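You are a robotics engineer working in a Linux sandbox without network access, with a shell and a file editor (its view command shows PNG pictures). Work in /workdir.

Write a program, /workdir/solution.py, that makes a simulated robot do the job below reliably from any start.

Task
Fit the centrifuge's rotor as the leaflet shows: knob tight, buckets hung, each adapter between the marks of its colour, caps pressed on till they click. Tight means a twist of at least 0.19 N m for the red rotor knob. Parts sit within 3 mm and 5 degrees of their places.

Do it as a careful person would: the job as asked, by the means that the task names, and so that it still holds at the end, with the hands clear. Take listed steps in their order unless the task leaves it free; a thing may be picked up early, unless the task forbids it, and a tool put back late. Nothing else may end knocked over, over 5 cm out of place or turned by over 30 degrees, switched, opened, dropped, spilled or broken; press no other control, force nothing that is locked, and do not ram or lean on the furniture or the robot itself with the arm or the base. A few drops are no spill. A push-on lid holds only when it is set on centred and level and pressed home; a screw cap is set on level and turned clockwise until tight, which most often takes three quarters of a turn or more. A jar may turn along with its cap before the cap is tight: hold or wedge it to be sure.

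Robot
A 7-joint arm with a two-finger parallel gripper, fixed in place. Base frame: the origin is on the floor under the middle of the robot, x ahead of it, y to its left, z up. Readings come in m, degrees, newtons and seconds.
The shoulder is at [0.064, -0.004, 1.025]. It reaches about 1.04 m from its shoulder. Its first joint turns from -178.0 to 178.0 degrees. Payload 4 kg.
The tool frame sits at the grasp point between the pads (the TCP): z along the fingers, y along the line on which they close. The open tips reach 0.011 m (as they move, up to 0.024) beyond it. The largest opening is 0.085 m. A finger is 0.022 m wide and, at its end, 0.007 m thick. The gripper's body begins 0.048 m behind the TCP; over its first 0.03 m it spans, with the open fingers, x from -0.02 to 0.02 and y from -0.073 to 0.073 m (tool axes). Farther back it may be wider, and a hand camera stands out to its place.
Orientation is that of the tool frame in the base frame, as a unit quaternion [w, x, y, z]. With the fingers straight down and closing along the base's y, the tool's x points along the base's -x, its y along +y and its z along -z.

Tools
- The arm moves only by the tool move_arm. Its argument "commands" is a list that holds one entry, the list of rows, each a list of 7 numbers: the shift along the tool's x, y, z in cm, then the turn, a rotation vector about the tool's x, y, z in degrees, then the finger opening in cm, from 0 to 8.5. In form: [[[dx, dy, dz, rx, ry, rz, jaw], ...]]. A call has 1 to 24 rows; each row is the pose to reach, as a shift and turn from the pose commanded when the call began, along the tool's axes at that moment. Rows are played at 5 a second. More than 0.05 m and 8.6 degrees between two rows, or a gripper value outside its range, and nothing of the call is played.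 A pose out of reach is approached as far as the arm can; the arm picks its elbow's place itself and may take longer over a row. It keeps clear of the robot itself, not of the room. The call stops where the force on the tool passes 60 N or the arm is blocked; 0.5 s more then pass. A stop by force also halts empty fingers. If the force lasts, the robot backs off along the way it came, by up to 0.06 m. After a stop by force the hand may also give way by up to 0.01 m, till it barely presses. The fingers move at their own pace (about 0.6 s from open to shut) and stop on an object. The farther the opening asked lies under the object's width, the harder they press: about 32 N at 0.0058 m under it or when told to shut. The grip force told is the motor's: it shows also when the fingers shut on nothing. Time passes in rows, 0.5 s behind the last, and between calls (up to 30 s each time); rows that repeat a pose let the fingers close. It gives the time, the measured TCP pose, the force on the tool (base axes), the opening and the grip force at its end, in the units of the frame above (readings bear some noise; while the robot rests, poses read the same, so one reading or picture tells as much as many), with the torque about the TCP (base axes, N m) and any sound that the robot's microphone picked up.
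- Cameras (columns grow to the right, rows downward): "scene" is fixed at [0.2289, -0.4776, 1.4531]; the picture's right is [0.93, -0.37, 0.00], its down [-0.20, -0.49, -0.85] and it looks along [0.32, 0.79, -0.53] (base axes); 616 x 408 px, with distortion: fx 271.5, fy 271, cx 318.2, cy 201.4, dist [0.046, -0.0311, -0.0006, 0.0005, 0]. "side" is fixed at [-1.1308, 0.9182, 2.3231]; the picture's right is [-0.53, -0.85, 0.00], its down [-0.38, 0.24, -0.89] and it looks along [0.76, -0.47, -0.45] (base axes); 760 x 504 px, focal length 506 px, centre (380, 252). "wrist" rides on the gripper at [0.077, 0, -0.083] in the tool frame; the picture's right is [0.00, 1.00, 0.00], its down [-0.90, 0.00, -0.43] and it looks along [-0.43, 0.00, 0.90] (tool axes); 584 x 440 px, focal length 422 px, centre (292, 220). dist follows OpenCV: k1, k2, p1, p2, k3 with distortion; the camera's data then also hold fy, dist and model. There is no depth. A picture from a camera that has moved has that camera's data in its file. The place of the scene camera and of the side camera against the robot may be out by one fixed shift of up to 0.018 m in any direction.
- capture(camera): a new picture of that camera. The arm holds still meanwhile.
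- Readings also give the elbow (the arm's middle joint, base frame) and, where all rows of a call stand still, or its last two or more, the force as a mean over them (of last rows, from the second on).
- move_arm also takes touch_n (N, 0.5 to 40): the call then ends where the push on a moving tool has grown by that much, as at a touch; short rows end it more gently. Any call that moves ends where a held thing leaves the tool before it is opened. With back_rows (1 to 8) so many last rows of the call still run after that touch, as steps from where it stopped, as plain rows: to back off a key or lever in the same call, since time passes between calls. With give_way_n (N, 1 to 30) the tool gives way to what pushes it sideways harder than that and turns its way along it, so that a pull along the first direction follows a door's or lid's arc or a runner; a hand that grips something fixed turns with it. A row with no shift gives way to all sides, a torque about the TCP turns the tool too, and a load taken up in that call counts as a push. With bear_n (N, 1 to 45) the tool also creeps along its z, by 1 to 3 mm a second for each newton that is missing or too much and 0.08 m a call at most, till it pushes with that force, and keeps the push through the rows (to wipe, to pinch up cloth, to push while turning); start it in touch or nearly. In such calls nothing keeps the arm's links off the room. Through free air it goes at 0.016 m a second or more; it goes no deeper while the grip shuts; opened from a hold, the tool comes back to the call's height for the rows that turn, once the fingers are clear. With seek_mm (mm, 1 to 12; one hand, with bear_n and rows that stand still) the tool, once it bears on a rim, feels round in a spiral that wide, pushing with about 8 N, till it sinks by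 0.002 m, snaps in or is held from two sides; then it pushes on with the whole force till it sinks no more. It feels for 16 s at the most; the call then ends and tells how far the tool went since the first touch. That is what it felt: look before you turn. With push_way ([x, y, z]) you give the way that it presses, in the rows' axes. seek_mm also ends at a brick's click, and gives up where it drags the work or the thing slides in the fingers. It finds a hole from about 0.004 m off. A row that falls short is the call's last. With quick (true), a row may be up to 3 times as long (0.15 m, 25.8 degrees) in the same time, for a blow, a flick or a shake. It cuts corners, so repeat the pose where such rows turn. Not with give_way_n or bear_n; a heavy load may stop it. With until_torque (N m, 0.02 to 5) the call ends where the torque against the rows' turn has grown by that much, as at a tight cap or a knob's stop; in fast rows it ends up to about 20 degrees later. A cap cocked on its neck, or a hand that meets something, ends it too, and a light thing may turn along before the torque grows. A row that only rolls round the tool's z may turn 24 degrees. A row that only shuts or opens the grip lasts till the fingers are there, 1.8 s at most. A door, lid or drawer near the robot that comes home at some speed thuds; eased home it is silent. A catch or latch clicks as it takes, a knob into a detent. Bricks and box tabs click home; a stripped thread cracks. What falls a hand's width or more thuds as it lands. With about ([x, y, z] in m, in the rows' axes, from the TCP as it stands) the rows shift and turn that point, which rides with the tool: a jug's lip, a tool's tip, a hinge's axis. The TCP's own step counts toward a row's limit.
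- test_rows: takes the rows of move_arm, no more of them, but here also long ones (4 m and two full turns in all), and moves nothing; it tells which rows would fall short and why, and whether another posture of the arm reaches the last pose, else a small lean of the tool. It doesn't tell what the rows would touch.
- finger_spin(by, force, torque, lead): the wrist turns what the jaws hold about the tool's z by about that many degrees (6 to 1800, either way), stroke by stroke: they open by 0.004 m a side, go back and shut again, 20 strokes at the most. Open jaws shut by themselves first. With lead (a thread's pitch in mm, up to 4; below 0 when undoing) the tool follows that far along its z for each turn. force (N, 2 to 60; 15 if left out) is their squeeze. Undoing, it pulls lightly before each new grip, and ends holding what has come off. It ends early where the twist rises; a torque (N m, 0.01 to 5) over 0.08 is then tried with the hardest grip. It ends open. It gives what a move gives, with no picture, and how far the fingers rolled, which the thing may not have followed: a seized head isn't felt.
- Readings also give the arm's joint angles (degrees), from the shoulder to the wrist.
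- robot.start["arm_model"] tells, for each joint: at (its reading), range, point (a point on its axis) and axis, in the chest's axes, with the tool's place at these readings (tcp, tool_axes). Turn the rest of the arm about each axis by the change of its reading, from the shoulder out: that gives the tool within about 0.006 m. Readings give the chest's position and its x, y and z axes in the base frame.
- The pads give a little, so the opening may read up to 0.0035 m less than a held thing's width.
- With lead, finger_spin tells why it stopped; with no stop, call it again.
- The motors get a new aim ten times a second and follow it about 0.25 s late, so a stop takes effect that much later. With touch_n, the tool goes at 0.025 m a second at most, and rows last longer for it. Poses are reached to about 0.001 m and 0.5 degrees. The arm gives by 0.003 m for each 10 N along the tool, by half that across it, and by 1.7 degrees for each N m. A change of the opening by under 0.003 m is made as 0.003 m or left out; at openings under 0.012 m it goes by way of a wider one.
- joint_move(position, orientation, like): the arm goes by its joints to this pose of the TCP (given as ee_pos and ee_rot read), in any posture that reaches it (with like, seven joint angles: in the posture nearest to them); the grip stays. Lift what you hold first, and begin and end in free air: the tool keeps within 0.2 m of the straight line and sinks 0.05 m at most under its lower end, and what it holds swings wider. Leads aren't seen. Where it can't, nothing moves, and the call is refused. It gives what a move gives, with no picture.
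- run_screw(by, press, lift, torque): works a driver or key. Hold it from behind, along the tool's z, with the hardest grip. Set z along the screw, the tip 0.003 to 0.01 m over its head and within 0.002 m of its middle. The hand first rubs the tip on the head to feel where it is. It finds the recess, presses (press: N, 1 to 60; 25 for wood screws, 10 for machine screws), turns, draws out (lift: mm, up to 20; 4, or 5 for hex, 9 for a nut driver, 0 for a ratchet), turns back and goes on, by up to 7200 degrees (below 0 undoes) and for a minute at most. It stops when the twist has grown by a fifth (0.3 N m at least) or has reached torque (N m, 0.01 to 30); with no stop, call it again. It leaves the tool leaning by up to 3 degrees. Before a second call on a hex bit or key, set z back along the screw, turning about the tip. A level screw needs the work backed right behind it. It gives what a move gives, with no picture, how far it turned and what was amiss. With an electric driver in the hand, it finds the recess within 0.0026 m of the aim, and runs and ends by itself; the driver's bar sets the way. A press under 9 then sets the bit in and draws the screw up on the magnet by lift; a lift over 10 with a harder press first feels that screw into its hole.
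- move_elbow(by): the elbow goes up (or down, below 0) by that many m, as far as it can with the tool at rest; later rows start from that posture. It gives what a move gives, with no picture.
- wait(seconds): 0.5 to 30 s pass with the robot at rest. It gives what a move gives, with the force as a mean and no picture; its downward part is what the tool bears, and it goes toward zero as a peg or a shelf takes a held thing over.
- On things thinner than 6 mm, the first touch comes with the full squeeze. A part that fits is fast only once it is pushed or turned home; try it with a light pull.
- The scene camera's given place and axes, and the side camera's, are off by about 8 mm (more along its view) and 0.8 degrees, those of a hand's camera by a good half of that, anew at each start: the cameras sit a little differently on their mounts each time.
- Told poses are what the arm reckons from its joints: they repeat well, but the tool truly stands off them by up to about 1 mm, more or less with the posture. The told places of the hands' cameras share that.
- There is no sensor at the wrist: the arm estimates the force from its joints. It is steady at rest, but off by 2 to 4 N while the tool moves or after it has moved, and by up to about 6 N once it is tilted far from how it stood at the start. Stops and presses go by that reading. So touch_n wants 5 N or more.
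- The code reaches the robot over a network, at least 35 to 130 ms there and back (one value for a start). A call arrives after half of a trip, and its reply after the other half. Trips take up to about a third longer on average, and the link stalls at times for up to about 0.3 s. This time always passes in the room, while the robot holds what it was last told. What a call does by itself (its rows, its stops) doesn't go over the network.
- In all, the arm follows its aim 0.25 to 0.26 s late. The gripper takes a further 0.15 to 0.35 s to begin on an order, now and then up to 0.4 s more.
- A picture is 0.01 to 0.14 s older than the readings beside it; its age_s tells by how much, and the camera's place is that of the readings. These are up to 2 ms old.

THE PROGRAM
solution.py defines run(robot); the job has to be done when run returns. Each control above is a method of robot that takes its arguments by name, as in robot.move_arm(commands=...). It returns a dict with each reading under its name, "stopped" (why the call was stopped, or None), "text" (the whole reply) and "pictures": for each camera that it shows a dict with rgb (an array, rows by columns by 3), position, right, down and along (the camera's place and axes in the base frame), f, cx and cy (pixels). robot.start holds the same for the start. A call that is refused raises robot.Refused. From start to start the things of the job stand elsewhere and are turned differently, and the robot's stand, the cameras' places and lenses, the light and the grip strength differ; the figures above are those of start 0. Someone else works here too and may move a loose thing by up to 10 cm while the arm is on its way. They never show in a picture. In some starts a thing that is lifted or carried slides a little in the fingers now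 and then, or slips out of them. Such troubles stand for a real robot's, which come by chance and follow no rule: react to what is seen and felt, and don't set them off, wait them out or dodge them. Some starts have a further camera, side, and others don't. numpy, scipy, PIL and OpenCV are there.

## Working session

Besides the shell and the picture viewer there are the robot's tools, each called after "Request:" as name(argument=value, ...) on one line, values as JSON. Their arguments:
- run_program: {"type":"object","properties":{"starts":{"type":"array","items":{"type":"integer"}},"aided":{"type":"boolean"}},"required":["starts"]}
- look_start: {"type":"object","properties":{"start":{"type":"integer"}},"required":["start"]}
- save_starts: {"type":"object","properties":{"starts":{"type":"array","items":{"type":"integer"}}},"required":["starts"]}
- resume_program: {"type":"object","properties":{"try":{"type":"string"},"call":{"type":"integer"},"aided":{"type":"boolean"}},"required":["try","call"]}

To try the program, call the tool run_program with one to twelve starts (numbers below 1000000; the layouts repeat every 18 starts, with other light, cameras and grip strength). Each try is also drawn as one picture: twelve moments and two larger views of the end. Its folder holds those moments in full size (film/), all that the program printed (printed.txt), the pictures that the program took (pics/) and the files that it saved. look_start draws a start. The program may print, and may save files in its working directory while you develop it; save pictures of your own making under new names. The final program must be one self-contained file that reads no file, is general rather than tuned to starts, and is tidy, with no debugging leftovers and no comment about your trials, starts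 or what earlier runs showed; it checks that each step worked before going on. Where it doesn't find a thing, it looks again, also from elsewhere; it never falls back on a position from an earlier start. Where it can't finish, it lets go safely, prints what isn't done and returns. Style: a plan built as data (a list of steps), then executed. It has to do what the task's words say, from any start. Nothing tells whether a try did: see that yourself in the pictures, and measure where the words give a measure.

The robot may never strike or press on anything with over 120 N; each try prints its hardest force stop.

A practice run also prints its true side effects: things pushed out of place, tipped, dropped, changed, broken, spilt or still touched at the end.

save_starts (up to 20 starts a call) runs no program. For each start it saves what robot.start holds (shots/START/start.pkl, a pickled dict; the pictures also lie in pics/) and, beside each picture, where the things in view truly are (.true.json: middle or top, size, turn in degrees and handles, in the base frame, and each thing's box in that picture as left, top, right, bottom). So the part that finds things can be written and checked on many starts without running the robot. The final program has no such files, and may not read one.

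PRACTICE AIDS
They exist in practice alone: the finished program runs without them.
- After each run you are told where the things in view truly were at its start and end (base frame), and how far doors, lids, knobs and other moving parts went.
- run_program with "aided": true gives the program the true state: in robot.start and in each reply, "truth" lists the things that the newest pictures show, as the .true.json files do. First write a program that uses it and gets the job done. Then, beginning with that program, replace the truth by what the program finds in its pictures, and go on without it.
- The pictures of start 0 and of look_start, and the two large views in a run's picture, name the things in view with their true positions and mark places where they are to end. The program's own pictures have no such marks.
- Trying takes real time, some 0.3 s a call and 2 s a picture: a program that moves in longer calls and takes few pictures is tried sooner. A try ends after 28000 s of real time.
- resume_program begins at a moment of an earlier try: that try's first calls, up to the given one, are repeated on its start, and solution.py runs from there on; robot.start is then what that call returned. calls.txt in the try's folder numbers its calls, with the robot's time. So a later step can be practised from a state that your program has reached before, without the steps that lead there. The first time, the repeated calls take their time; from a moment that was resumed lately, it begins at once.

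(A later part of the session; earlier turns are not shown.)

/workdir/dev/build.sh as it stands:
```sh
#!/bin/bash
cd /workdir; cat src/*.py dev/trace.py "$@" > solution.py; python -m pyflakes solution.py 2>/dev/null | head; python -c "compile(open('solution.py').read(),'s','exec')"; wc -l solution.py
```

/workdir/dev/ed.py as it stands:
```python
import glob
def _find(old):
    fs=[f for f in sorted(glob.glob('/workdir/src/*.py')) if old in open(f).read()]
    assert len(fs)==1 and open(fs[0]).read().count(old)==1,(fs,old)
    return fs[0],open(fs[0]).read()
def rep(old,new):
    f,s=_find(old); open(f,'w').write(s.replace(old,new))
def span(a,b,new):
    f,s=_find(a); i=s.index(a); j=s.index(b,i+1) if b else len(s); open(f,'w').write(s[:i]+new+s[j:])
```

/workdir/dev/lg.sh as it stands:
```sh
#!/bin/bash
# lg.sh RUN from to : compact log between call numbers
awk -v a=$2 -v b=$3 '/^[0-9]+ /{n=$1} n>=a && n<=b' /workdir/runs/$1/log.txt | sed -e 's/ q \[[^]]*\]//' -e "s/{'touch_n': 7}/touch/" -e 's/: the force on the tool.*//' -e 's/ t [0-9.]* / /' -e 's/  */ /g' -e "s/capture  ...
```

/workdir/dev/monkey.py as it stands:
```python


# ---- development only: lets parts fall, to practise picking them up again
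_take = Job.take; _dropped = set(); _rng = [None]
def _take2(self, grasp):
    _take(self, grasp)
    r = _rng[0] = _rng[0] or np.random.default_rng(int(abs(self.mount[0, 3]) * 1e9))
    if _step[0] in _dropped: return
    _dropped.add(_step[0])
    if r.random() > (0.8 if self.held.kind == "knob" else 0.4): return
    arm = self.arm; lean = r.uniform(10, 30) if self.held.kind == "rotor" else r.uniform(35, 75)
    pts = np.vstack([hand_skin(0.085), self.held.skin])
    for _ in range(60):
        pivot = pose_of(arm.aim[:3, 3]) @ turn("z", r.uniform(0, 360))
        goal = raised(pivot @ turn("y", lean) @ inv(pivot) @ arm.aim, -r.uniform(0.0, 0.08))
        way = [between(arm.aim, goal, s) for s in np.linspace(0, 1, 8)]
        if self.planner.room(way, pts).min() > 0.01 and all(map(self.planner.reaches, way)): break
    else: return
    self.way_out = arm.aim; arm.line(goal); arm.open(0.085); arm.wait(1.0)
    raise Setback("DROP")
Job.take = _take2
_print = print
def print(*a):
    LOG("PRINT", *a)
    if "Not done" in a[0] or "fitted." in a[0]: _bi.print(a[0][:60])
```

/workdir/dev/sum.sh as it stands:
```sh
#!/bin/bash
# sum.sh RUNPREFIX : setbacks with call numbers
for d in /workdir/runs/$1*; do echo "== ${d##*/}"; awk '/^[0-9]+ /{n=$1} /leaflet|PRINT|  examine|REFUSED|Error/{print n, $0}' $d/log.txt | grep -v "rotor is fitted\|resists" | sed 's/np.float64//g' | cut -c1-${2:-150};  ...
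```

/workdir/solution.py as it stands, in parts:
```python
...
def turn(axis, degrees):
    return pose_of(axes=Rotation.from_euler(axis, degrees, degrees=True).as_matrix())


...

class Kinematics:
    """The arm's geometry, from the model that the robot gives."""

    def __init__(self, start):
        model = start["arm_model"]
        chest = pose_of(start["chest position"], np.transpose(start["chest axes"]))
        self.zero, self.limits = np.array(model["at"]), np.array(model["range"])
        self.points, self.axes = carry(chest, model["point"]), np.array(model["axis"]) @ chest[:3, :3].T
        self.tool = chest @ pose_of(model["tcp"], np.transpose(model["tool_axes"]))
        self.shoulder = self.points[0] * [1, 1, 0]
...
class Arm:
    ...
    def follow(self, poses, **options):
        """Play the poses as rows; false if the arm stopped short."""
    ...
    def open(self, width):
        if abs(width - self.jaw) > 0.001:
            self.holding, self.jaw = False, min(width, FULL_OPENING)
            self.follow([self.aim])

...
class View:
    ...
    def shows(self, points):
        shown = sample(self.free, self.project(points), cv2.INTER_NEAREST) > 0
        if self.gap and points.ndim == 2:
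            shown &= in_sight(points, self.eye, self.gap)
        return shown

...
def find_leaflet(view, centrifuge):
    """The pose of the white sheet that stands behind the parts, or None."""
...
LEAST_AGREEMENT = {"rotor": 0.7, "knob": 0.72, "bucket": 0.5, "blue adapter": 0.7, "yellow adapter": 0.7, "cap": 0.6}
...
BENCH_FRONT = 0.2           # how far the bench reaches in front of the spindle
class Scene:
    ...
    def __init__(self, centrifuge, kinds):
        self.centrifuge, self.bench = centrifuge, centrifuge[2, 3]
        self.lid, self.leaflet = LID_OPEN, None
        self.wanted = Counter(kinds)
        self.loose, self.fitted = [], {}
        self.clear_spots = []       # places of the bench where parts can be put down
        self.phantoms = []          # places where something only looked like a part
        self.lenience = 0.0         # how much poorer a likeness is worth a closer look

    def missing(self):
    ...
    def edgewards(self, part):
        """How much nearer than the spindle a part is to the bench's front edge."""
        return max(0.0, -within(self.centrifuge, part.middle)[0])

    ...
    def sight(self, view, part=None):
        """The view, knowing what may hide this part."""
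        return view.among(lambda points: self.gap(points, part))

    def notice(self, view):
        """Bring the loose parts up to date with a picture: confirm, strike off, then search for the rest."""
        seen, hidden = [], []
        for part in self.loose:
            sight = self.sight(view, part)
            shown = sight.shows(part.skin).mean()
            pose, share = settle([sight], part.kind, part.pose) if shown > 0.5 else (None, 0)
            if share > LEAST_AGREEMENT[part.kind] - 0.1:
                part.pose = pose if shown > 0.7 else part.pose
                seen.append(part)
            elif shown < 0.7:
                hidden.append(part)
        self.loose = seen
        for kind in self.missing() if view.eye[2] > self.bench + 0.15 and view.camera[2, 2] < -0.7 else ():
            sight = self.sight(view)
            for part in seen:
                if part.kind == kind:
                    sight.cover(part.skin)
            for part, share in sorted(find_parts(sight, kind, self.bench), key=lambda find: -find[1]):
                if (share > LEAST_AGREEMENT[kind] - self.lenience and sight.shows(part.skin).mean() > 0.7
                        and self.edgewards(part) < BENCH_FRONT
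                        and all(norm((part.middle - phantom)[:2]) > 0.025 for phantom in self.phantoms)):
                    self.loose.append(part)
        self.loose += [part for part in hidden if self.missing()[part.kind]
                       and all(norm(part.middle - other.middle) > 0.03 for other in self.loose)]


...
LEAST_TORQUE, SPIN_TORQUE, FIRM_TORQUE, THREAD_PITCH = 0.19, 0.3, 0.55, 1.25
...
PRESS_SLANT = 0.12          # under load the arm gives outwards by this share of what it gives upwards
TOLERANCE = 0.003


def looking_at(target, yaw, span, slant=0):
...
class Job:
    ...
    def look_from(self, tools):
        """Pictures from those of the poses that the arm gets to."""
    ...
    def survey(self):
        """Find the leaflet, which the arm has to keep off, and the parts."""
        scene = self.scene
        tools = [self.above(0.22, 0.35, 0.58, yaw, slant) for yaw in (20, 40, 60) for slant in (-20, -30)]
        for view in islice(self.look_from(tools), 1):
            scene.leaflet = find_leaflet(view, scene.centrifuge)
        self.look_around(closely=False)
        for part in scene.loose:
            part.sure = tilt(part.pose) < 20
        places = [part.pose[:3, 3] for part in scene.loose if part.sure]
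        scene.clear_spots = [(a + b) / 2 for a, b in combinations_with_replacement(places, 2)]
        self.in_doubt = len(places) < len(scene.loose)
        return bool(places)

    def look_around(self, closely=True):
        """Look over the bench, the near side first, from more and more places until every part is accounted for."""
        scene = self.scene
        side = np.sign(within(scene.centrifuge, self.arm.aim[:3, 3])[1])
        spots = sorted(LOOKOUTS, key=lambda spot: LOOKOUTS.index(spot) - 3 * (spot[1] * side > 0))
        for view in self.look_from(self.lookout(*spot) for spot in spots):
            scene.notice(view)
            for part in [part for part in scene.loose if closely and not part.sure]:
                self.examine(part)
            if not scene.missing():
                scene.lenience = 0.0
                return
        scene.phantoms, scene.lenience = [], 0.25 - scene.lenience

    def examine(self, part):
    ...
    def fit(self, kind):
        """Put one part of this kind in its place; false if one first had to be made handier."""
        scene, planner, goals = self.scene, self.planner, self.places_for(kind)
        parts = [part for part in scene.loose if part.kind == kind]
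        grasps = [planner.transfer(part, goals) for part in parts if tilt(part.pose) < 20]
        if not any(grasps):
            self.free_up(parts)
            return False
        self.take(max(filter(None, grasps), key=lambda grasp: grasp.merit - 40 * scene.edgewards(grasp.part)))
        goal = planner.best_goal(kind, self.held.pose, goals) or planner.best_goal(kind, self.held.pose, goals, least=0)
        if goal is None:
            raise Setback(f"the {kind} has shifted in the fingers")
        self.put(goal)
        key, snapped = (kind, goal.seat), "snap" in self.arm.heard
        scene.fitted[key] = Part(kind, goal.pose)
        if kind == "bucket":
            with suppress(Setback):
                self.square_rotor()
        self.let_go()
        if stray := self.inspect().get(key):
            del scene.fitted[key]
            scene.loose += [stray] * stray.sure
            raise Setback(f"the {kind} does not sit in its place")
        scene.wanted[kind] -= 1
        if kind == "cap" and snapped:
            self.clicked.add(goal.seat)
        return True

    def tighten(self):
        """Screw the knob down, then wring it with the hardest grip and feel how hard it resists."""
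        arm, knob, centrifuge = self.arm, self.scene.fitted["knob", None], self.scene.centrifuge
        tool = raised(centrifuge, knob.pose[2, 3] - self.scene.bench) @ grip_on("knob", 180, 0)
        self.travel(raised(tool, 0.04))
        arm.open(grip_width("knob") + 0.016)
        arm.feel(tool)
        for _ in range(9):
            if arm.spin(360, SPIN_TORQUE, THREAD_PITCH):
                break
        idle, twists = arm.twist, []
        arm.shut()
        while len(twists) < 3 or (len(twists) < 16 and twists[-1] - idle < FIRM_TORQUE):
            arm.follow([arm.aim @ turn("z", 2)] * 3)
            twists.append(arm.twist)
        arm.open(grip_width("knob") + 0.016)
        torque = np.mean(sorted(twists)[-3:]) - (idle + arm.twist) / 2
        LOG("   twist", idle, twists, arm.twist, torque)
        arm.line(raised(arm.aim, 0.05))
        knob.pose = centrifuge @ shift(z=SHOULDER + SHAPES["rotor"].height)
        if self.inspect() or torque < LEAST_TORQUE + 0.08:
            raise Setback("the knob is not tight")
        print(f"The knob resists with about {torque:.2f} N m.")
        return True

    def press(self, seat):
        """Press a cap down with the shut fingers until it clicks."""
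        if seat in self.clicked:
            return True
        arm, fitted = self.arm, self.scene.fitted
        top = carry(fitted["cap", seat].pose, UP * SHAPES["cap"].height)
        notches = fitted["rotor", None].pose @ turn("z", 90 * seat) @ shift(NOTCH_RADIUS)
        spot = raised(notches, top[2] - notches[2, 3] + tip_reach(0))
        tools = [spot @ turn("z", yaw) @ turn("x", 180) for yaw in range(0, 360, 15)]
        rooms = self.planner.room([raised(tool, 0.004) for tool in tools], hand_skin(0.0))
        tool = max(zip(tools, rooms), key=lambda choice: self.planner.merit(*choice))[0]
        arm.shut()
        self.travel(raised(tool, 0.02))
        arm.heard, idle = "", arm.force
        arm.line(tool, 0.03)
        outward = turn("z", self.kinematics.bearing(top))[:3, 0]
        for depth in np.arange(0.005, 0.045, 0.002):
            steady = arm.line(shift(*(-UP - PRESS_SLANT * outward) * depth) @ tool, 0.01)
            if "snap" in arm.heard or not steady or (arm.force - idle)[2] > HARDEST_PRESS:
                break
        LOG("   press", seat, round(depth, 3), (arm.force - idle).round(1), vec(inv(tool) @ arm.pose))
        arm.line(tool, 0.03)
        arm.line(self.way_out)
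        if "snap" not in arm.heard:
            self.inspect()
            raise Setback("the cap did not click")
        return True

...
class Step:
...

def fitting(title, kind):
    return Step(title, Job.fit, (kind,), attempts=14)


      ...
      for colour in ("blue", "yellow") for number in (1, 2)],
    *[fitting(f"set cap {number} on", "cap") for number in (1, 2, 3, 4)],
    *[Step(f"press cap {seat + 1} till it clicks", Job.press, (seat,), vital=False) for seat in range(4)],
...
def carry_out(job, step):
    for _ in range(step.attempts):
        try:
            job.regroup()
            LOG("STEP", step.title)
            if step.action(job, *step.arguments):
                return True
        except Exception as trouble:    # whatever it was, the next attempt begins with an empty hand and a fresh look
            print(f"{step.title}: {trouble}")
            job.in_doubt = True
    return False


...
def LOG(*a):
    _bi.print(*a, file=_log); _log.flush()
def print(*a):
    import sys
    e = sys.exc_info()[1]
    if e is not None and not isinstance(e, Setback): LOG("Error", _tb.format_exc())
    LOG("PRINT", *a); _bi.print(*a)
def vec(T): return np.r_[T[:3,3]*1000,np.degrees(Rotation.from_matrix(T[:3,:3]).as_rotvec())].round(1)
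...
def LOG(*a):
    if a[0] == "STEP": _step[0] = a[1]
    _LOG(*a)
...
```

```bash
cd /workdir && export OMP_NUM_THREADS=1; python - <<'E'
import sys; sys.path.insert(0,'dev')
from ed import *
rep('''class Kinematics:
''','''class Impasse(Exception):
    """A step cannot be done, however often it is attempted."""


class Kinematics:
''')
rep('''        self.lenience = 0.0         # how much poorer a likeness is worth a closer look
''','''        self.vain_searches = 0      # every other one takes a closer look at poorer likenesses too
''')
rep('''            for part, share in sorted(find_parts(sight, kind, self.bench), key=lambda find: -find[1]):
                if (share > LEAST_AGREEMENT[kind] - self.lenience and sight.shows(part.skin).mean() > 0.7
                        and self.edgewards(part) < BENCH_FRONT
''','''            least = LEAST_AGREEMENT[kind] - 0.25 * (self.vain_searches % 2)
            for part, share in sorted(find_parts(sight, kind, self.bench), key=lambda find: -find[1]):
                if (share > least and sight.shows(part.skin).mean() > 0.7 and self.edgewards(part) < BENCH_FRONT
''')
rep('''                scene.lenience = 0.0
                return
        scene.phantoms, scene.lenience = [], 0.25 - scene.lenience
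''','''                scene.vain_searches = 0
                return
        scene.phantoms = []
        scene.vain_searches += 1
''')
rep('''        for view in islice(self.look_from(tools), 1):
            scene.leaflet = find_leaflet(view, scene.centrifuge)
''','''        for view in self.look_from(tools):
            scene.leaflet = find_leaflet(view, scene.centrifuge)
            if scene.leaflet is not None:
                break
''')
rep('''        parts = [part for part in scene.loose if part.kind == kind]
        grasps =''','''        parts = [part for part in scene.loose if part.kind == kind]
        if not parts and scene.vain_searches >= MOST_SEARCHES:
            scene.wanted[kind] -= 1
            raise Impasse(f"the {kind} is nowhere to be seen on the bench")
        grasps =''')
rep('''TOLERANCE = 0.003
''','''TOLERANCE = 0.003
MOST_SEARCHES = 6
''')
rep('''        arm, fitted = self.arm, self.scene.fitted
        top =''','''        arm, fitted = self.arm, self.scene.fitted
        if ("cap", seat) not in fitted:
            raise Impasse("there is no cap on this bucket")
        top =''')
rep('''        while len(twists) < 3 or (len(twists) < 16 and twists[-1] - idle < FIRM_TORQUE):
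            arm.follow([arm.aim @ turn("z", 2)] * 3)
            twists.append(arm.twist)
''','''        for degrees in [1] * 4 + [2] * 14:
            arm.follow([arm.aim @ turn("z", degrees)] * 3)
            twists.append(arm.twist)
            if arm.twist - idle > FIRM_TORQUE:
                break
''')
rep('''np.mean(sorted(twists)[-3:])''','''np.mean(sorted(twists)[-2:])''')
rep('''def fitting(title, kind):
    return Step(title, Job.fit, (kind,), attempts=14)
''','''def fitting(title, kind, vital=True):
    return Step(title, Job.fit, (kind,), attempts=14, vital=vital)
''')
rep('''fitting(f"set cap {number} on", "cap")''','''fitting(f"set cap {number} on", "cap", vital=False)''')
rep('''        except Exception as trouble: ''','''        except Impasse as trouble:
            print(f"{step.title}: {trouble}")
            break
        except Exception as trouble: ''')
E
cat > dev/final.sh <<'E'
#!/bin/bash
cd /workdir; cat src/*.py | grep -v '^ *LOG(' > solution.py
python -m pyflakes solution.py 2>/dev/null; python -c "compile(open('solution.py').read(),'s','exec')"
grep -n "LOG\|vec(\|pickle\|open(\"" solution.py | grep -v rotvec; awk 'length>120{print FILENAME": "FNR" too long"}' solution.py; wc -l solution.py
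E
chmod +x dev/final.sh; dev/final.sh; python - <<'E'
import re,ast,collections
s=open('/workdir/solution.py').read(); t=ast.parse(s)
words=collections.Counter(re.findall(r'\w+',s))
names=set()
for n in ast.walk(t):
    if isinstance(n,(ast.FunctionDef,ast.ClassDef)): names.add(n.name)
    if isinstance(n,ast.Name) and isinstance(n.ctx,ast.Store): names.add(n.id)
    if isinstance(n,ast.Attribute) and isinstance(n.ctx,ast.Store): names.add(n.attr)
    if isinstance(n,ast.alias): names.add(n.asname or n.name)
print('used once:',[n for n in names if words[n]<2])
print([ (i+1) for i,l in enumerate(s.split('\n')) if l.startswith('# ---') and not (s.split('\n')[i-1]=='' and s.split('\n')[i-2]=='' and s.split('\n')[i-3]!='')])
E
cat > dev/losecap.py <<'E'


# ---- development only: the program is told of a fifth cap step and one cap is hidden from it
_fp = find_parts; _hid = []
def find_parts(view, kind, level):
    for part, share in _fp(view, kind, level):
        if kind == "cap" and share > 0.8 and not _hid: _hid.append(part.middle)
        if not (kind == "cap" and _hid and norm(part.middle - _hid[0]) < 0.04): yield part, share
E
sed -i 's/the program is told of a fifth cap step and one cap is hidden from it/one cap is hidden from the program/' dev/losecap.py
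```

```text
1823 solution.py
used once: ['run']
[662]
```

```bash
cd /workdir && for f in src/[0-8]*.py; do python - "$f" <<'E'
import sys; f=sys.argv[1]; s=open(f).read().strip('\n'); open(f,'w').write(s+'\n\n\n')
E
done; dev/build.sh dev/losecap.py
```

```text
1900 solution.py
```

Request:
run_program(starts=[3], aided=true)

```text
start 3: the program ran to its end; ended at 1197 s after 549 calls; force stops 0; side effects: none; picture: runs/029_start3/film.png
truly, at the start (base frame, m): rotor middle [0.3, 0.433, 0.755], turned 142.0 degrees; rotor bucket middle [0.565, 0.058, 0.778], turned 87.0 degrees; yellow tube adapter middle [0.435, 0.492, 0.783], turned -59.0 degrees; rotor bucket middle [0.614, -0.022, 0.778], turned -58.0 degrees; blue tube adapter middle [0.394, 0.544, 0.783], turned 134.0 degrees; rotor bucket middle [0.643, 0.119, 0.778], turned 123.0 degrees; yellow tube adapter middle [0.345, 0.651, 0.783], turned -58.0 degrees; rotor bucket middle [0.689, 0.06, 0.778], turned -43.0 degrees; blue tube adapter middle [0.234, 0.561, 0.783], turned -54.0 degrees; red rotor knob middle [0.129, 0.486, 0.75], turned 94.0 degrees; green bucket cap middle [0.71, 0.175, 0.753], turned 8.0 degrees; green bucket cap middle [0.817, 0.117, 0.753], turned -53.0 degrees; green bucket cap middle [0.655, -0.114, 0.753], turned -58.0 degrees; green bucket cap middle [0.778, -0.03, 0.753], turned -76.0 degrees
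truly, at the end (base frame, m): rotor middle [0.506, 0.285, 0.847], turned 131.0 degrees; rotor bucket middle [0.459, 0.245, 0.828], turned -139.0 degrees; yellow tube adapter middle [0.466, 0.333, 0.837], turned -119.0 degrees; rotor bucket middle [0.553, 0.325, 0.828], turned -140.0 degrees; blue tube adapter middle [0.554, 0.324, 0.837], turned -66.0 degrees; rotor bucket middle [0.466, 0.332, 0.828], turned 131.0 degrees; yellow tube adapter middle [0.548, 0.239, 0.837], turned -104.0 degrees; rotor bucket middle [0.548, 0.238, 0.828], turned -49.0 degrees; blue tube adapter middle [0.459, 0.246, 0.837], turned -94.0 degrees; red rotor knob middle [0.506, 0.284, 0.872], turned 55.0 degrees; green bucket cap middle [0.553, 0.325, 0.873], turned -92.0 degrees; green bucket cap middle [0.548, 0.238, 0.873], turned -54.0 degrees; green bucket cap middle [0.466, 0.332, 0.873], turned -38.0 degrees; green bucket cap middle [0.778, -0.03, 0.753], turned -76.0 degrees; swing-out centrifuge lid middle [0.648, 0.406, 1.038], turned to 115.0 degrees (shut 0.0, open 115.0)
truly, parts that move: swing-out centrifuge lid turns from 0 (shut) to 115 (open) degrees: 115 at the start, 115 to 115 on the way, 115 at the end
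The knob resists with about 0.57 N m.
set cap 4 on: the part was not found
set cap 4 on: the part was not found
set cap 4 on: the part was not found
set cap 4 on: the part was not found
set cap 4 on: the part was not found
set cap 4 on: the cap is nowhere to be seen on the bench
press cap 4 till it clicks: there is no cap on this bucket
Not done: set cap 4 on; press cap 4 till it clicks
calls 549 cpu 178
```

```bash
cd /workdir && dev/build.sh dev/monkey.py
```

```text
1917 solution.py
```

Request:
run_program(starts=[1,4,7,9,13,16], aided=true)

```text
start 1: the program ran to its end; ended at 638 s after 357 calls; force stops 0; side effects: none; picture: runs/030_start1/film.png
truly, at the start (base frame, m): rotor middle [0.232, 0.474, 0.755], turned -34.0 degrees; rotor bucket middle [0.507, 0.113, 0.778], turned 76.0 degrees; yellow tube adapter middle [0.392, 0.605, 0.783], turned -60.0 degrees; rotor bucket middle [0.567, 0.044, 0.778], turned -48.0 degrees; blue tube adapter middle [0.356, 0.551, 0.783], turned -107.0 degrees; rotor bucket middle [0.581, 0.186, 0.778], turned -53.0 degrees; yellow tube adapter middle [0.22, 0.682, 0.783], turned -73.0 degrees; rotor bucket middle [0.623, 0.105, 0.778], turned -54.0 degrees; blue tube adapter middle [0.145, 0.629, 0.783], turned -43.0 degrees; red rotor knob middle [0.081, 0.575, 0.75], turned -58.0 degrees; green bucket cap middle [0.695, 0.343, 0.753], turned 172.0 degrees; green bucket cap middle [0.69, 0.174, 0.753], turned -83.0 degrees; green bucket cap middle [0.661, -0.015, 0.753], turned -62.0 degrees; green bucket cap middle [0.749, 0.101, 0.753], turned -16.0 degrees; swing-out centrifuge lid middle [0.581, 0.47, 1.038], turned to 115.0 degrees (shut 0.0, open 115.0)
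truly, at the end (base frame, m): rotor middle [0.444, 0.343, 0.847], turned -47.0 degrees; rotor bucket middle [0.507, 0.113, 0.778], turned 76.0 degrees; yellow tube adapter middle [0.392, 0.605, 0.783], turned -60.0 degrees; rotor bucket middle [0.567, 0.044, 0.778], turned -48.0 degrees; blue tube adapter middle [0.356, 0.551, 0.783], turned -107.0 degrees; rotor bucket middle [0.581, 0.186, 0.778], turned -53.0 degrees; yellow tube adapter middle [0.22, 0.682, 0.783], turned -73.0 degrees; rotor bucket middle [0.623, 0.105, 0.778], turned -54.0 degrees; blue tube adapter middle [0.145, 0.629, 0.783], turned -43.0 degrees; red rotor knob middle [0.156, 0.526, 0.75], turned -101.0 degrees; green bucket cap middle [0.69, 0.174, 0.753], turned -83.0 degrees; green bucket cap middle [0.661, -0.015, 0.753], turned -62.0 degrees; green bucket cap middle [0.749, 0.101, 0.753], turned -16.0 degrees; swing-out centrifuge lid middle [0.581, 0.47, 1.038], turned to 115.0 degrees (shut 0.0, open 115.0)
truly, parts that move: swing-out centrifuge lid turns from 0 (shut) to 115 (open) degrees: 115 at the start, 115 to 115 on the way, 115 at the end
Not done: set the knob on the stud; tighten the knob; hang b
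calls 357 cpu 88

start 4: the program ran to its end; ended at 574 s after 344 calls; force stops 0; side effects: none; picture: runs/030_start4/film.png
truly, at the start (base frame, m): rotor middle [0.168, 0.458, 0.755], turned -38.0 degrees; rotor bucket middle [0.455, 0.141, 0.778], turned 98.0 degrees; yellow tube adapter middle [0.329, 0.595, 0.783], turned -71.0 degrees; rotor bucket middle [0.552, 0.07, 0.778], turned 49.0 degrees; blue tube adapter middle [0.23, 0.586, 0.783], turned -43.0 degrees; rotor bucket middle [0.538, 0.194, 0.778], turned -59.0 degrees; yellow tube adapter middle [0.178, 0.632, 0.783], turned -5.0 degrees; rotor bucket middle [0.602, 0.13, 0.778], turned -46.0 degrees; blue tube adapter middle [0.083, 0.606, 0.783], turned -160.0 degrees; red rotor knob middle [0.038, 0.519, 0.75], turned -66.0 degrees; green bucket cap middle [0.612, 0.283, 0.753], turned -37.0 degrees; green bucket cap middle [0.692, 0.195, 0.753], turned -51.0 degrees; green bucket cap middle [0.589, -0.022, 0.753], turned -43.0 degrees; green bucket cap middle [0.724, 0.105, 0.753], turned -34.0 degrees; swing-out centrifuge lid middle [0.513, 0.486, 1.038], turned to 115.0 degrees (shut 0.0, open 115.0)
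truly, at the end (base frame, m): rotor middle [0.391, 0.343, 0.847], turned -40.0 degrees; rotor bucket middle [0.455, 0.141, 0.778], turned 98.0 degrees; yellow tube adapter middle [0.329, 0.595, 0.783], turned -71.0 degrees; rotor bucket middle [0.552, 0.07, 0.778], turned 49.0 degrees; blue tube adapter middle [0.23, 0.586, 0.783], turned -43.0 degrees; rotor bucket middle [0.538, 0.194, 0.778], turned -59.0 degrees; yellow tube adapter middle [0.178, 0.632, 0.783], turned -5.0 degrees; rotor bucket middle [0.602, 0.13, 0.778], turned -46.0 degrees; blue tube adapter middle [0.083, 0.606, 0.783], turned -160.0 degrees; red rotor knob middle [0.104, 0.487, 0.75], turned 72.0 degrees; green bucket cap middle [0.612, 0.283, 0.753], turned -37.0 degrees; green bucket cap middle [0.692, 0.195, 0.753], turned -51.0 degrees; green bucket cap middle [0.589, -0.022, 0.753], turned -43.0 degrees; green bucket cap middle [0.724, 0.105, 0.753], turned -34.0 degrees; swing-out centrifuge lid middle [0.513, 0.486, 1.038], turned to 115.0 degrees (shut 0.0, open 115.0)
truly, parts that move: swing-out centrifuge lid turns from 0 (shut) to 115 (open) degrees: 115 at the start, 115 to 115 on the way, 115 at the end
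Not done: set the knob on the stud; tighten the knob; hang b
calls 344 cpu 105

start 7: the program ran to its end; ended at 336 s after 183 calls; force stops 0; side effects: none; picture: runs/030_start7/film.png
truly, at the start (base frame, m): rotor middle [0.233, 0.425, 0.755], turned -64.0 degrees; rotor bucket middle [0.473, 0.008, 0.778], turned -50.0 degrees; yellow tube adapter middle [0.377, 0.497, 0.783], turned -77.0 degrees; rotor bucket middle [0.53, -0.035, 0.778], turned -50.0 degrees; blue tube adapter middle [0.339, 0.571, 0.783], turned -72.0 degrees; rotor bucket middle [0.535, 0.075, 0.778], turned -69.0 degrees; yellow tube adapter middle [0.281, 0.63, 0.783], turned -138.0 degrees; rotor bucket middle [0.622, 0.04, 0.778], turned -64.0 degrees; blue tube adapter middle [0.15, 0.595, 0.783], turned -69.0 degrees; red rotor knob middle [0.06, 0.508, 0.75], turned -52.0 degrees; green bucket cap middle [0.685, 0.24, 0.753], turned -66.0 degrees; green bucket cap middle [0.586, 0.186, 0.753], turned -62.0 degrees; green bucket cap middle [0.592, -0.094, 0.753], turned 154.0 degrees; green bucket cap middle [0.716, -0.054, 0.753], turned -39.0 degrees; swing-out centrifuge lid middle [0.583, 0.392, 1.038], turned to 115.0 degrees (shut 0.0, open 115.0)
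truly, at the end (base frame, m): rotor middle [0.439, 0.272, 0.847], turned -51.0 degrees; rotor bucket middle [0.473, 0.008, 0.778], turned -50.0 degrees; yellow tube adapter middle [0.377, 0.497, 0.783], turned -77.0 degrees; rotor bucket middle [0.53, -0.035, 0.778], turned -50.0 degrees; blue tube adapter middle [0.339, 0.571, 0.783], turned -72.0 degrees; rotor bucket middle [0.535, 0.075, 0.778], turned -69.0 degrees; yellow tube adapter middle [0.281, 0.63, 0.783], turned -138.0 degrees; rotor bucket middle [0.622, 0.04, 0.778], turned -64.0 degrees; red rotor knob middle [0.306, 0.461, 0.75], turned 175.0 degrees; green bucket cap middle [0.685, 0.24, 0.753], turned -66.0 degrees; green bucket cap middle [0.586, 0.186, 0.753], turned -62.0 degrees; green bucket cap middle [0.592, -0.094, 0.753], turned 154.0 degrees; green bucket cap middle [0.716, -0.054, 0.753], turned -39.0 degrees; leaflet middle [0.402, 0.779, 0.873], turned -46.0 degrees; swing-out centrifuge lid middle [0.583, 0.392, 1.038], turned to 115.0 degrees (shut 0.0, open 115.0)
truly, parts that move: swing-out centrifuge lid turns from 0 (shut) to 115 (open) degrees: 115 at the start, 115 to 115 on the way, 115 at the end
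Not done: set the knob on the stud; tighten the knob; hang b
calls 183 cpu 93

start 9: the program ran to its end; ended at 2041 s after 943 calls; force stops 0; side effects: spin adapter0 on the floor; picture: runs/030_start9/film.png
truly, at the start (base frame, m): rotor middle [0.242, 0.416, 0.755], turned -70.0 degrees; rotor bucket middle [0.461, 0.051, 0.778], turned -7.0 degrees; yellow tube adapter middle [0.398, 0.497, 0.783], turned -61.0 degrees; rotor bucket middle [0.539, -0.026, 0.778], turned -50.0 degrees; blue tube adapter middle [0.368, 0.571, 0.783], turned -149.0 degrees; rotor bucket middle [0.56, 0.128, 0.778], turned -27.0 degrees; yellow tube adapter middle [0.247, 0.643, 0.783], turned -59.0 degrees; rotor bucket middle [0.629, 0.042, 0.778], turned -57.0 degrees; blue tube adapter middle [0.192, 0.615, 0.783], turned -41.0 degrees; red rotor knob middle [0.13, 0.537, 0.75], turned -20.0 degrees; green bucket cap middle [0.698, 0.246, 0.753], turned -45.0 degrees; green bucket cap middle [0.724, 0.083, 0.753], turned -46.0 degrees; green bucket cap middle [0.59, -0.11, 0.753], turned -36.0 degrees; green bucket cap middle [0.708, -0.064, 0.753], turned 20.0 degrees; swing-out centrifuge lid middle [0.598, 0.392, 1.038], turned to 115.0 degrees (shut 0.0, open 115.0)
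truly, at the end (base frame, m): rotor middle [0.452, 0.275, 0.847], turned -51.0 degrees; rotor bucket middle [0.501, 0.314, 0.828], turned -141.0 degrees; yellow tube adapter middle [0.381, 0.711, 0.018], turned 53.0 degrees; rotor bucket middle [0.489, 0.226, 0.828], turned -50.0 degrees; blue tube adapter middle [0.5, 0.314, 0.837], turned 31.0 degrees; rotor bucket middle [0.413, 0.324, 0.828], turned -50.0 degrees; yellow tube adapter middle [0.489, 0.226, 0.837], turned -100.0 degrees; rotor bucket middle [0.403, 0.235, 0.828], turned -141.0 degrees; blue tube adapter middle [0.402, 0.235, 0.837], turned 53.0 degrees; red rotor knob middle [0.452, 0.275, 0.872], turned -61.0 degrees; green bucket cap middle [0.698, 0.246, 0.753], turned -45.0 degrees; green bucket cap middle [0.752, 0.142, 0.753], turned -45.0 degrees; green bucket cap middle [0.59, -0.11, 0.753], turned -36.0 degrees; green bucket cap middle [0.708, -0.064, 0.753], turned 20.0 degrees; swing-out centrifuge lid middle [0.598, 0.392, 1.038], turned to 115.0 degrees (shut 0.0, open 115.0)
truly, parts that move: swing-out centrifuge lid turns from 0 (shut) to 115 (open) degrees: 115 at the start, 115 to 115 on the way, 115 at the end
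Not done: put yellow adapter 2 between the yellow marks; set
calls 943 cpu 277

start 13: the program ran to its end; ended at 2515 s after 1681 calls; force stops 0; side effects: spin bucket0 was dropped, not set down; spin adapter2 was dropped, not set down; spin bucket1 was dropped, not set down; spin bucket3 was dropped, not set down; picture: runs/030_start13/film.png
truly, at the start (base frame, m): rotor middle [0.31, 0.435, 0.755], turned -50.0 degrees; rotor bucket middle [0.503, 0.092, 0.778], turned -51.0 degrees; yellow tube adapter middle [0.429, 0.521, 0.783], turned -47.0 degrees; rotor bucket middle [0.569, -0.012, 0.778], turned -37.0 degrees; blue tube adapter middle [0.369, 0.551, 0.783], turned 168.0 degrees; rotor bucket middle [0.576, 0.157, 0.778], turned -21.0 degrees; yellow tube adapter middle [0.296, 0.678, 0.783], turned -48.0 degrees; rotor bucket middle [0.64, 0.064, 0.778], turned -28.0 degrees; blue tube adapter middle [0.197, 0.554, 0.783], turned 80.0 degrees; red rotor knob middle [0.111, 0.496, 0.75], turned -14.0 degrees; green bucket cap middle [0.728, 0.218, 0.753], turned 166.0 degrees; green bucket cap middle [0.763, 0.09, 0.753], turned -46.0 degrees; green bucket cap middle [0.63, -0.067, 0.753], turned -34.0 degrees; green bucket cap middle [0.834, 0.046, 0.753], turned -28.0 degrees
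truly, at the end (base frame, m): 
truly, parts that move: swing-out centrifuge lid turns from 0 (shut) to 115 (open) degrees: 115 at the start, 115 to 115 on the way, 115 at the end
Not done: set cap 3 on; press cap 4 till it clicks
calls 1681 cpu 277

start 16: the program ran to its end; ended at 2026 s after 1036 calls; force stops 0; side effects: none; picture: runs/030_start16/film.png
truly, at the start (base frame, m): rotor middle [0.353, 0.356, 0.755], turned -143.0 degrees; rotor bucket middle [0.576, -0.024, 0.778], turned -54.0 degrees; yellow tube adapter middle [0.522, 0.497, 0.783], turned 33.0 degrees; rotor bucket middle [0.659, -0.058, 0.778], turned -43.0 degrees; blue tube adapter middle [0.453, 0.547, 0.783], turned -31.0 degrees; rotor bucket middle [0.643, 0.039, 0.778], turned -58.0 degrees; yellow tube adapter middle [0.348, 0.591, 0.783], turned 85.0 degrees; rotor bucket middle [0.754, 0.004, 0.778], turned -51.0 degrees; blue tube adapter middle [0.284, 0.464, 0.783], turned -35.0 degrees; red rotor knob middle [0.2, 0.506, 0.75], turned -17.0 degrees; green bucket cap middle [0.783, 0.153, 0.753], turned -34.0 degrees; green bucket cap middle [0.887, 0.129, 0.753], turned -84.0 degrees; green bucket cap middle [0.7, -0.122, 0.753], turned -54.0 degrees; green bucket cap middle [0.873, -0.043, 0.753], turned 2.0 degrees; swing-out centrifuge lid middle [0.696, 0.36, 1.038], turned to 115.0 degrees (shut 0.0, open 115.0)
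truly, at the end (base frame, m): rotor middle [0.554, 0.238, 0.847], turned 131.0 degrees; rotor bucket middle [0.595, 0.192, 0.828], turned -50.0 degrees; rotor bucket middle [0.602, 0.278, 0.828], turned -140.0 degrees; rotor bucket middle [0.515, 0.286, 0.828], turned -48.0 degrees; rotor bucket middle [0.507, 0.198, 0.828], turned -140.0 degrees; red rotor knob middle [0.554, 0.238, 0.872], turned 36.0 degrees; green bucket cap middle [0.515, 0.286, 0.873], turned 29.0 degrees; green bucket cap middle [0.595, 0.192, 0.873], turned -36.0 degrees; green bucket cap middle [0.507, 0.198, 0.873], turned 146.0 degrees; green bucket cap middle [0.602, 0.278, 0.873], turned 32.0 degrees; swing-out centrifuge lid middle [0.696, 0.36, 1.038], turned to 115.0 degrees (shut 0.0, open 115.0)
truly, parts that move: swing-out centrifuge lid turns from 0 (shut) to 115 (open) degrees: 115 at the start, 115 to 115 on the way, 115 at the end
The rotor is fitted.
calls 1036 cpu 252
```

```bash
cd /workdir && for s in 1 4 7; do dev/sum.sh 030_start$s/ 130 | head -24; done; dev/lg.sh 030_start1 60 112 | grep -v loose | cut -c1-150
```

```text
== 0002.pkl
== 0004.pkl
== 0007.pkl
== 0009.pkl
== 0011.pkl
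== 0013.pkl
== 0015.pkl
== 0018.pkl
== 0020.pkl
== 0022.pkl
== 0024.pkl
== 0026.pkl
== 0029.pkl
== 0031.pkl
== 0033.pkl
== 0038.pkl
== 0044.pkl
== 0046.pkl
== 0049.pkl
== 0052.pkl
== 0054.pkl
== 0056.pkl
== 0061.pkl
== 0063.pkl
== 0002.pkl
== 0004.pkl
== 0007.pkl
== 0009.pkl
== 0011.pkl
== 0013.pkl
== 0015.pkl
== 0019.pkl
== 0021.pkl
== 0023.pkl
== 0025.pkl
== 0028.pkl
== 0030.pkl
== 0032.pkl
== 0037.pkl
== 0039.pkl
== 0041.pkl
== 0043.pkl
== 0048.pkl
== 0050.pkl
== 0053.pkl
== 0055.pkl
== 0059.pkl
== 0061.pkl
== 0002.pkl
== 0004.pkl
== 0007.pkl
== 0009.pkl
== 0011.pkl
== 0013.pkl
== 0015.pkl
== 0018.pkl
== 0020.pkl
== 0022.pkl
== 0024.pkl
== 0026.pkl
== 0029.pkl
== 0031.pkl
== 0033.pkl
== 0038.pkl
== 0044.pkl
== 0046.pkl
== 0049.pkl
== 0052.pkl
== 0054.pkl
== 0056.pkl
== 0061.pkl
== 0063.pkl
60 move_arm [0.2468, 0.5333, 0.9525] F [-0.4, -1.0, -2.8] M 0.03 w 0.0361 
61 cap
 share 1.0
 held rotor in cf [-14.3 273.8 172.4 -0.1 0.1 -64. ] in hand [-0.3 0.2 24.7] [0.1 0. ]
62 joint_move [0.4435, 0.3432, 0.9518] F [-0.7, 0.6, -2.6] M 0.23 w 0.0361 
63 cap
 share 0.99
 held rotor in cf [ -0. 0.7 171.9 -0. -0.2 -90. ] in hand [-0.3 0.2 24.6] [0.1 0. ]
64 move_arm [0.4441, 0.3431, 0.9187] F [-0.7, -0.2, -2.8] M 0.23 w 0.0361 
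65 cap
 share 1.0
 held rotor in cf [ 0.5 0.3 138.3 -0. -0.1 -90. ] in hand [-0.3 0.2 24.7] [0.1 0. ]
66 move_arm touch [0.4445, 0.3431, 0.8725] F [-1.3, -1.1, -2.1] M 0.01 w 0.0361 stopped in row 11
67 cap
 share 0.84
 held rotor in cf [ 0.2 -0.2 92.5 -0. 0. -90. ] in hand [-0.4 0.2 24.6] [0.2 0.1]
68 move_arm [0.4446, 0.3432, 0.8727] F [-1.3, -0.8, 0.5] M 0.02 w 0.0445 
69 move_arm [0.4439, 0.3428, 0.9179] F [-0.4, -1.0, 0.7] M -0.15 w 0.0445 
70 joint_move [0.4497, 0.2869, 0.9731] F [-2.4, -1.4, -0.7] M -0.28 w 0.0445 
71 move_arm [0.4498, 0.287, 0.9723] F [-2.2, -2.2, -0.9] M -0.22 w 0.0851 
72 cap
73 joint_move [0.3884, 0.3532, 0.9724] F [-0.2, -1.9, 0.4] M -0.02 w 0.0851 
74 cap
 inspect ('rotor', None) 0.9 [ 0.4 -0.3 92.5 0. 0. -90. ]
STEP set the knob on the stud
 grasp knob [-107. 418. 10.] merit 12.0 lean 0 twist 2 open 0.048 away [0. 0. 0.17]
75 joint_move [0.0808, 0.5753, 0.9384] F [-1.4, -1.1, 0.1] M 0.13 w 0.0851 
76 move_arm [0.0811, 0.5752, 0.9387] F [-1.4, -1.1, 0.1] M 0.14 w 0.0484 
77 cap
78 move_arm [0.081, 0.5756, 0.8069] F [-1.4, -0.5, -0.1] M 0.17 w 0.0484 
79 cap
80 move_arm touch [0.0809, 0.5756, 0.7672] F [-0.1, -0.5, 1.6] M 0.14 w 0.0479 
81 cap
82 move_arm [0.0809, 0.5757, 0.7676] F [-0.1, -0.5, 1.5] M 0.16 w 0.0319 
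83 move_arm [0.0809, 0.5759, 0.779] F [0.0, -1.3, 1.2] M 0.13 w 0.0319 
84 move_arm [0.188, 0.5815, 0.7794] F [-0.7, -1.0, 0.3] M -0.08 w 0.0319 
85 move_arm [0.188, 0.5807, 0.9395] F [-1.0, -1.8, 0.4] M 0.11 w 0.0319 
86 cap
 share 0.86
 held knob in cf [-24.5 349.2 173.2 0.9 -0.4 -43.1] in hand [ 0.4 0.3 16.4] [-0.8 0.1]
87 move_arm [0.1879, 0.5813, 0.8828] F [-2.3, -1.5, 2.6] M -0.03 w 0.0319 
88 move_arm [0.1881, 0.5813, 0.8826] F [-2.2, -1.4, 2.6] M -0.12 w 0.0851 thud 
89 wait {'seconds': 1.0} [0.1881, 0.5813, 0.8826] F [-2.2, -1.4, 2.6] M -0.12 w 0.0851 
PRINT set the knob on the stud: DROP
90 move_arm [0.1882, 0.5806, 0.9397] F [-0.8, -1.6, 0.5] M 0.0 w 0.0851 
91 joint_move [0.2147, 0.5396, 1.1327] F [-1.1, -0.9, -0.5] M -0.16 w 0.0851 
92 cap
93 joint_move [0.2358, 0.5171, 0.9222] F [-1.9, -0.4, 1.4] M 0.12 w 0.0851 
94 cap
95 joint_move [0.2135, 0.5758, 0.9219] F [-1.2, -1.1, 2.2] M 0.18 w 0.0851 
96 cap
 examine knob [(np.float64(0.4), -73), (np.float64(1.0), 113), (np.float64(0.22), -79), (np.float64(0.34), -39)]
 examined 1.0 180
STEP set the knob on the stud
 grasp knob [-102. 332. 10.] None
 grasp knob [-102. 332. 10.] merit 6.5 lean 40 twist 60 open 0.048 away [0. 0. 0.17]
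97 joint_move [0.1517, 0.5201, 0.9408] F [-0.1, 2.5, 2.9] M 0.31 w 0.0851 
98 move_arm [0.1516, 0.5202, 0.9406] F [0.0, 2.3, 2.6] M 0.29 w 0.0479 
99 cap
100 move_arm [0.1518, 0.5204, 0.8088] F [0.5, -0.4, 3.5] M 0.27 w 0.0479 
101 cap
102 move_arm touch [0.1524, 0.5199, 0.7684] F [-1.4, 0.6, 3.3] M 0.25 w 0.0479 
103 cap
104 move_arm [0.1524, 0.52, 0.7691] F [-1.5, 0.4, 3.4] M 0.24 w 0.0316 
105 move_arm [0.1524, 0.5197, 0.7811] F [-0.2, -0.4, 3.6] M 0.07 w 0.0316 
106 move_arm [0.1906, 0.5359, 0.7812] F [0.2, -0.7, 4.0] M 0.13 w 0.0316 
107 move_arm [0.1902, 0.5364, 0.9412] F [-1.0, 0.3, 0.8] M 0.28 w 0.0316 
108 cap
 share 0.62
 held knob in cf [-65. 319.4 191.6 65.4 166.5 0.3] in hand [ 3.3 0.2 22.2] [37.5 -0.1]
109 joint_move [0.2186, 0.487, 0.9238] F [-0.2, 1.0, -0.7] M 0.0 w 0.0316 
110 cap
 share 0.81
 held knob in cf [-65.7 250.7 173.6 74.8 59.9 -48.3] in hand [ 3.9 0.2 20.6] [35.9 -0.1]
PRINT set the knob on the stud: the knob has shifted in the fingers
111 joint_move [0.2254, 0.4852, 0.9228] F [-0.1, 0.4, -0.7] M 0.17 w 0.0316 
112 joint_move [0.2235, 0.4773, 0.9201] F [0.1, -1.0, 0.3] M 0.03 w 0.0316 awk: fatal: cannot open file `/workdir/runs/030_start1/0002.pkl/log.txt' for reading: Not a directory
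awk: fatal: cannot open file `/workdir/runs/030_start1/0004.pkl/log.txt' for reading: Not a directory
awk: fatal: cannot open file `/workdir/runs/030_start1/0007.pkl/log.txt' for reading: Not a directory
awk: fatal: cannot open file `/workdir/runs/030_start1/0009.pkl/log.txt' for reading: Not a directory
awk: fatal: cannot open file `/workdir/runs/030_start1/0011.pkl/log.txt' for reading: Not a directory
awk: fatal: cannot open file `/workdir/runs/030_start1/0013.pkl/log.txt' for reading: Not a directory
awk: fatal: cannot open file `/workdir/runs/030_start1/0015.pkl/log.txt' for reading: Not a directory
awk: fatal: cannot open file `/workdir/runs/030_start1/0018.pkl/log.txt' for reading: Not a directory
awk: fatal: cannot open file `/workdir/runs/030_start1/0020.pkl/log.txt' for reading: Not a directory
awk: fatal: cannot open file `/workdir/runs/030_start1/0022.pkl/log.txt' for reading: Not a directory
awk: fatal: cannot open file `/workdir/runs/030_start1/0024.pkl/log.txt' for reading: Not a directory
awk: fatal: cannot open file `/workdir/runs/030_start1/0026.pkl/log.txt' for reading: Not a directory
awk: fatal: cannot open file `/workdir/runs/030_start1/0029.pkl/log.txt' for reading: Not a directory
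awk: fatal: cannot open file `/workdir/runs/030_start1/0031.pkl/log.txt' for reading: Not a directory
awk: fatal: cannot open file `/workdir/runs/030_start1/0033.pkl/log.txt' for reading: Not a directory
awk: fatal: cannot open file `/workdir/runs/030_start1/0038.pkl/log.txt' for reading: Not a directory
awk: fatal: cannot open file `/workdir/runs/030_start1/0044.pkl/log.txt' for reading: Not a directory
awk: fatal: cannot open file `/workdir/runs/030_start1/0046.pkl/log.txt' for reading: Not a directory
awk: fatal: cannot open file `/workdir/runs/030_start1/0049.pkl/log.txt' for reading: Not a directory
awk: fatal: cannot open file `/workdir/runs/030_start1/0052.pkl/log.txt' for reading: Not a directory
awk: fatal: cannot open file `/workdir/runs/030_start1/0054.pkl/log.txt' for reading: Not a directory
awk: fatal: cannot open file `/workdir/runs/030_start1/0056.pkl/log.txt' for reading: Not a directory
awk: fatal: cannot open file `/workdir/runs/030_start1/0061.pkl/log.txt' for reading: Not a directory
awk: fatal: cannot open file `/workdir/runs/030_start1/0063.pkl/log.txt' for reading: Not a directory
awk: fatal: cannot open file `/workdir/runs/030_start4/0002.pkl/log.txt' for reading: Not a directory
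awk: fatal: cannot open file `/workdir/runs/030_start4/0004.pkl/log.txt' for reading: Not a directory
awk: fatal: cannot open file `/workdir/runs/030_start4/0007.pkl/log.txt' for reading: Not a directory
awk: fatal: cannot open file `/workdir/runs/030_start4/0009.pkl/log.txt' for reading: Not a directory
awk: fatal: cannot open file `/workdir/runs/030_start4/0011.pkl/log.txt' for reading: Not a directory
awk: fatal: cannot open file `/workdir/runs/030_start4/0013.pkl/log.txt' for reading: Not a directory
awk: fatal: cannot open file `/workdir/runs/030_start4/0015.pkl/log.txt' for reading: Not a directory
awk: fatal: cannot open file `/workdir/runs/030_start4/0019.pkl/log.txt' for reading: Not a directory
awk: fatal: cannot open file `/workdir/runs/030_start4/0021.pkl/log.txt' for reading: Not a directory
awk: fatal: cannot open file `/workdir/runs/030_start4/0023.pkl/log.txt' for reading: Not a directory
awk: fatal: cannot open file `/workdir/runs/030_start4/0025.pkl/log.txt' for reading: Not a directory
awk: fatal: cannot open file `/workdir/runs/030_start4/0028.pkl/log.txt' for reading: Not a directory
awk: fatal: cannot open file `/workdir/runs/030_start4/0030.pkl/log.txt' for reading: Not a directory
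awk: fatal: cannot open file `/workdir/runs/030_start4/0032.pkl/log.txt' for reading: Not a directory
awk: fatal: cannot open file `/workdir/runs/030_start4/0037.pkl/log.txt' for reading: Not a directory
awk: fatal: cannot open file `/workdir/runs/030_start4/0039.pkl/log.txt' for reading: Not a directory
awk: fatal: cannot open file `/workdir/runs/030_start4/0041.pkl/log.txt' for reading: Not a directory
awk: fatal: cannot open file `/workdir/runs/030_start4/0043.pkl/log.txt' for reading: Not a directory
awk: fatal: cannot open file `/workdir/runs/030_start4/0048.pkl/log.txt' for reading: Not a directory
awk: fatal: cannot open file `/workdir/runs/030_start4/0050.pkl/log.txt' for reading: Not a directory
awk: fatal: cannot open file `/workdir/runs/030_start4/0053.pkl/log.txt' for reading: Not a directory
awk: fatal: cannot open file `/workdir/runs/030_start4/0055.pkl/log.txt' for reading: Not a directory
awk: fatal: cannot open file `/workdir/runs/030_start4/0059.pkl/log.txt' for reading: Not a directory
awk: fatal: cannot open file `/workdir/runs/030_start4/0061.pkl/log.txt' for reading: Not a directory
awk: fatal: cannot open file `/workdir/runs/030_start7/0002.pkl/log.txt' for reading: Not a directory
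awk: fatal: cannot open file `/workdir/runs/030_start7/0004.pkl/log.txt' for reading: Not a directory
awk: fatal: cannot open file `/workdir/runs/030_start7/0007.pkl/log.txt' for reading: Not a directory
awk: fatal: cannot open file `/workdir/runs/030_start7/0009.pkl/log.txt' for reading: Not a directory
awk: fatal: cannot open file `/workdir/runs/030_start7/0011.pkl/log.txt' for reading: Not a directory
awk: fatal: cannot open file `/workdir/runs/030_start7/0013.pkl/log.txt' for reading: Not a directory
awk: fatal: cannot open file `/workdir/runs/030_start7/0015.pkl/log.txt' for reading: Not a directory
awk: fatal: cannot open file `/workdir/runs/030_start7/0018.pkl/log.txt' for reading: Not a directory
awk: fatal: cannot open file `/workdir/runs/030_start7/0020.pkl/log.txt' for reading: Not a directory
awk: fatal: cannot open file `/workdir/runs/030_start7/0022.pkl/log.txt' for reading: Not a directory
awk: fatal: cannot open file `/workdir/runs/030_start7/0024.pkl/log.txt' for reading: Not a directory
awk: fatal: cannot open file `/workdir/runs/030_start7/0026.pkl/log.txt' for reading: Not a directory
awk: fatal: cannot open file `/workdir/runs/030_start7/0029.pkl/log.txt' for reading: Not a directory
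awk: fatal: cannot open file `/workdir/runs/030_start7/0031.pkl/log.txt' for reading: Not a directory
awk: fatal: cannot open file `/workdir/runs/030_start7/0033.pkl/log.txt' for reading: Not a directory
awk: fatal: cannot open file `/workdir/runs/030_start7/0038.pkl/log.txt' for reading: Not a directory
awk: fatal: cannot open file `/workdir/runs/030_start7/0044.pkl/log.txt' for reading: Not a directory
awk: fatal: cannot open file `/workdir/runs/030_start7/0046.pkl/log.txt' for reading: Not a directory
awk: fatal: cannot open file `/workdir/runs/030_start7/0049.pkl/log.txt' for reading: Not a directory
awk: fatal: cannot open file `/workdir/runs/030_start7/0052.pkl/log.txt' for reading: Not a directory
awk: fatal: cannot open file `/workdir/runs/030_start7/0054.pkl/log.txt' for reading: Not a directory
awk: fatal: cannot open file `/workdir/runs/030_start7/0056.pkl/log.txt' for reading: Not a directory
awk: fatal: cannot open file `/workdir/runs/030_start7/0061.pkl/log.txt' for reading: Not a directory
awk: fatal: cannot open file `/workdir/runs/030_start7/0063.pkl/log.txt' for reading: Not a directory
```

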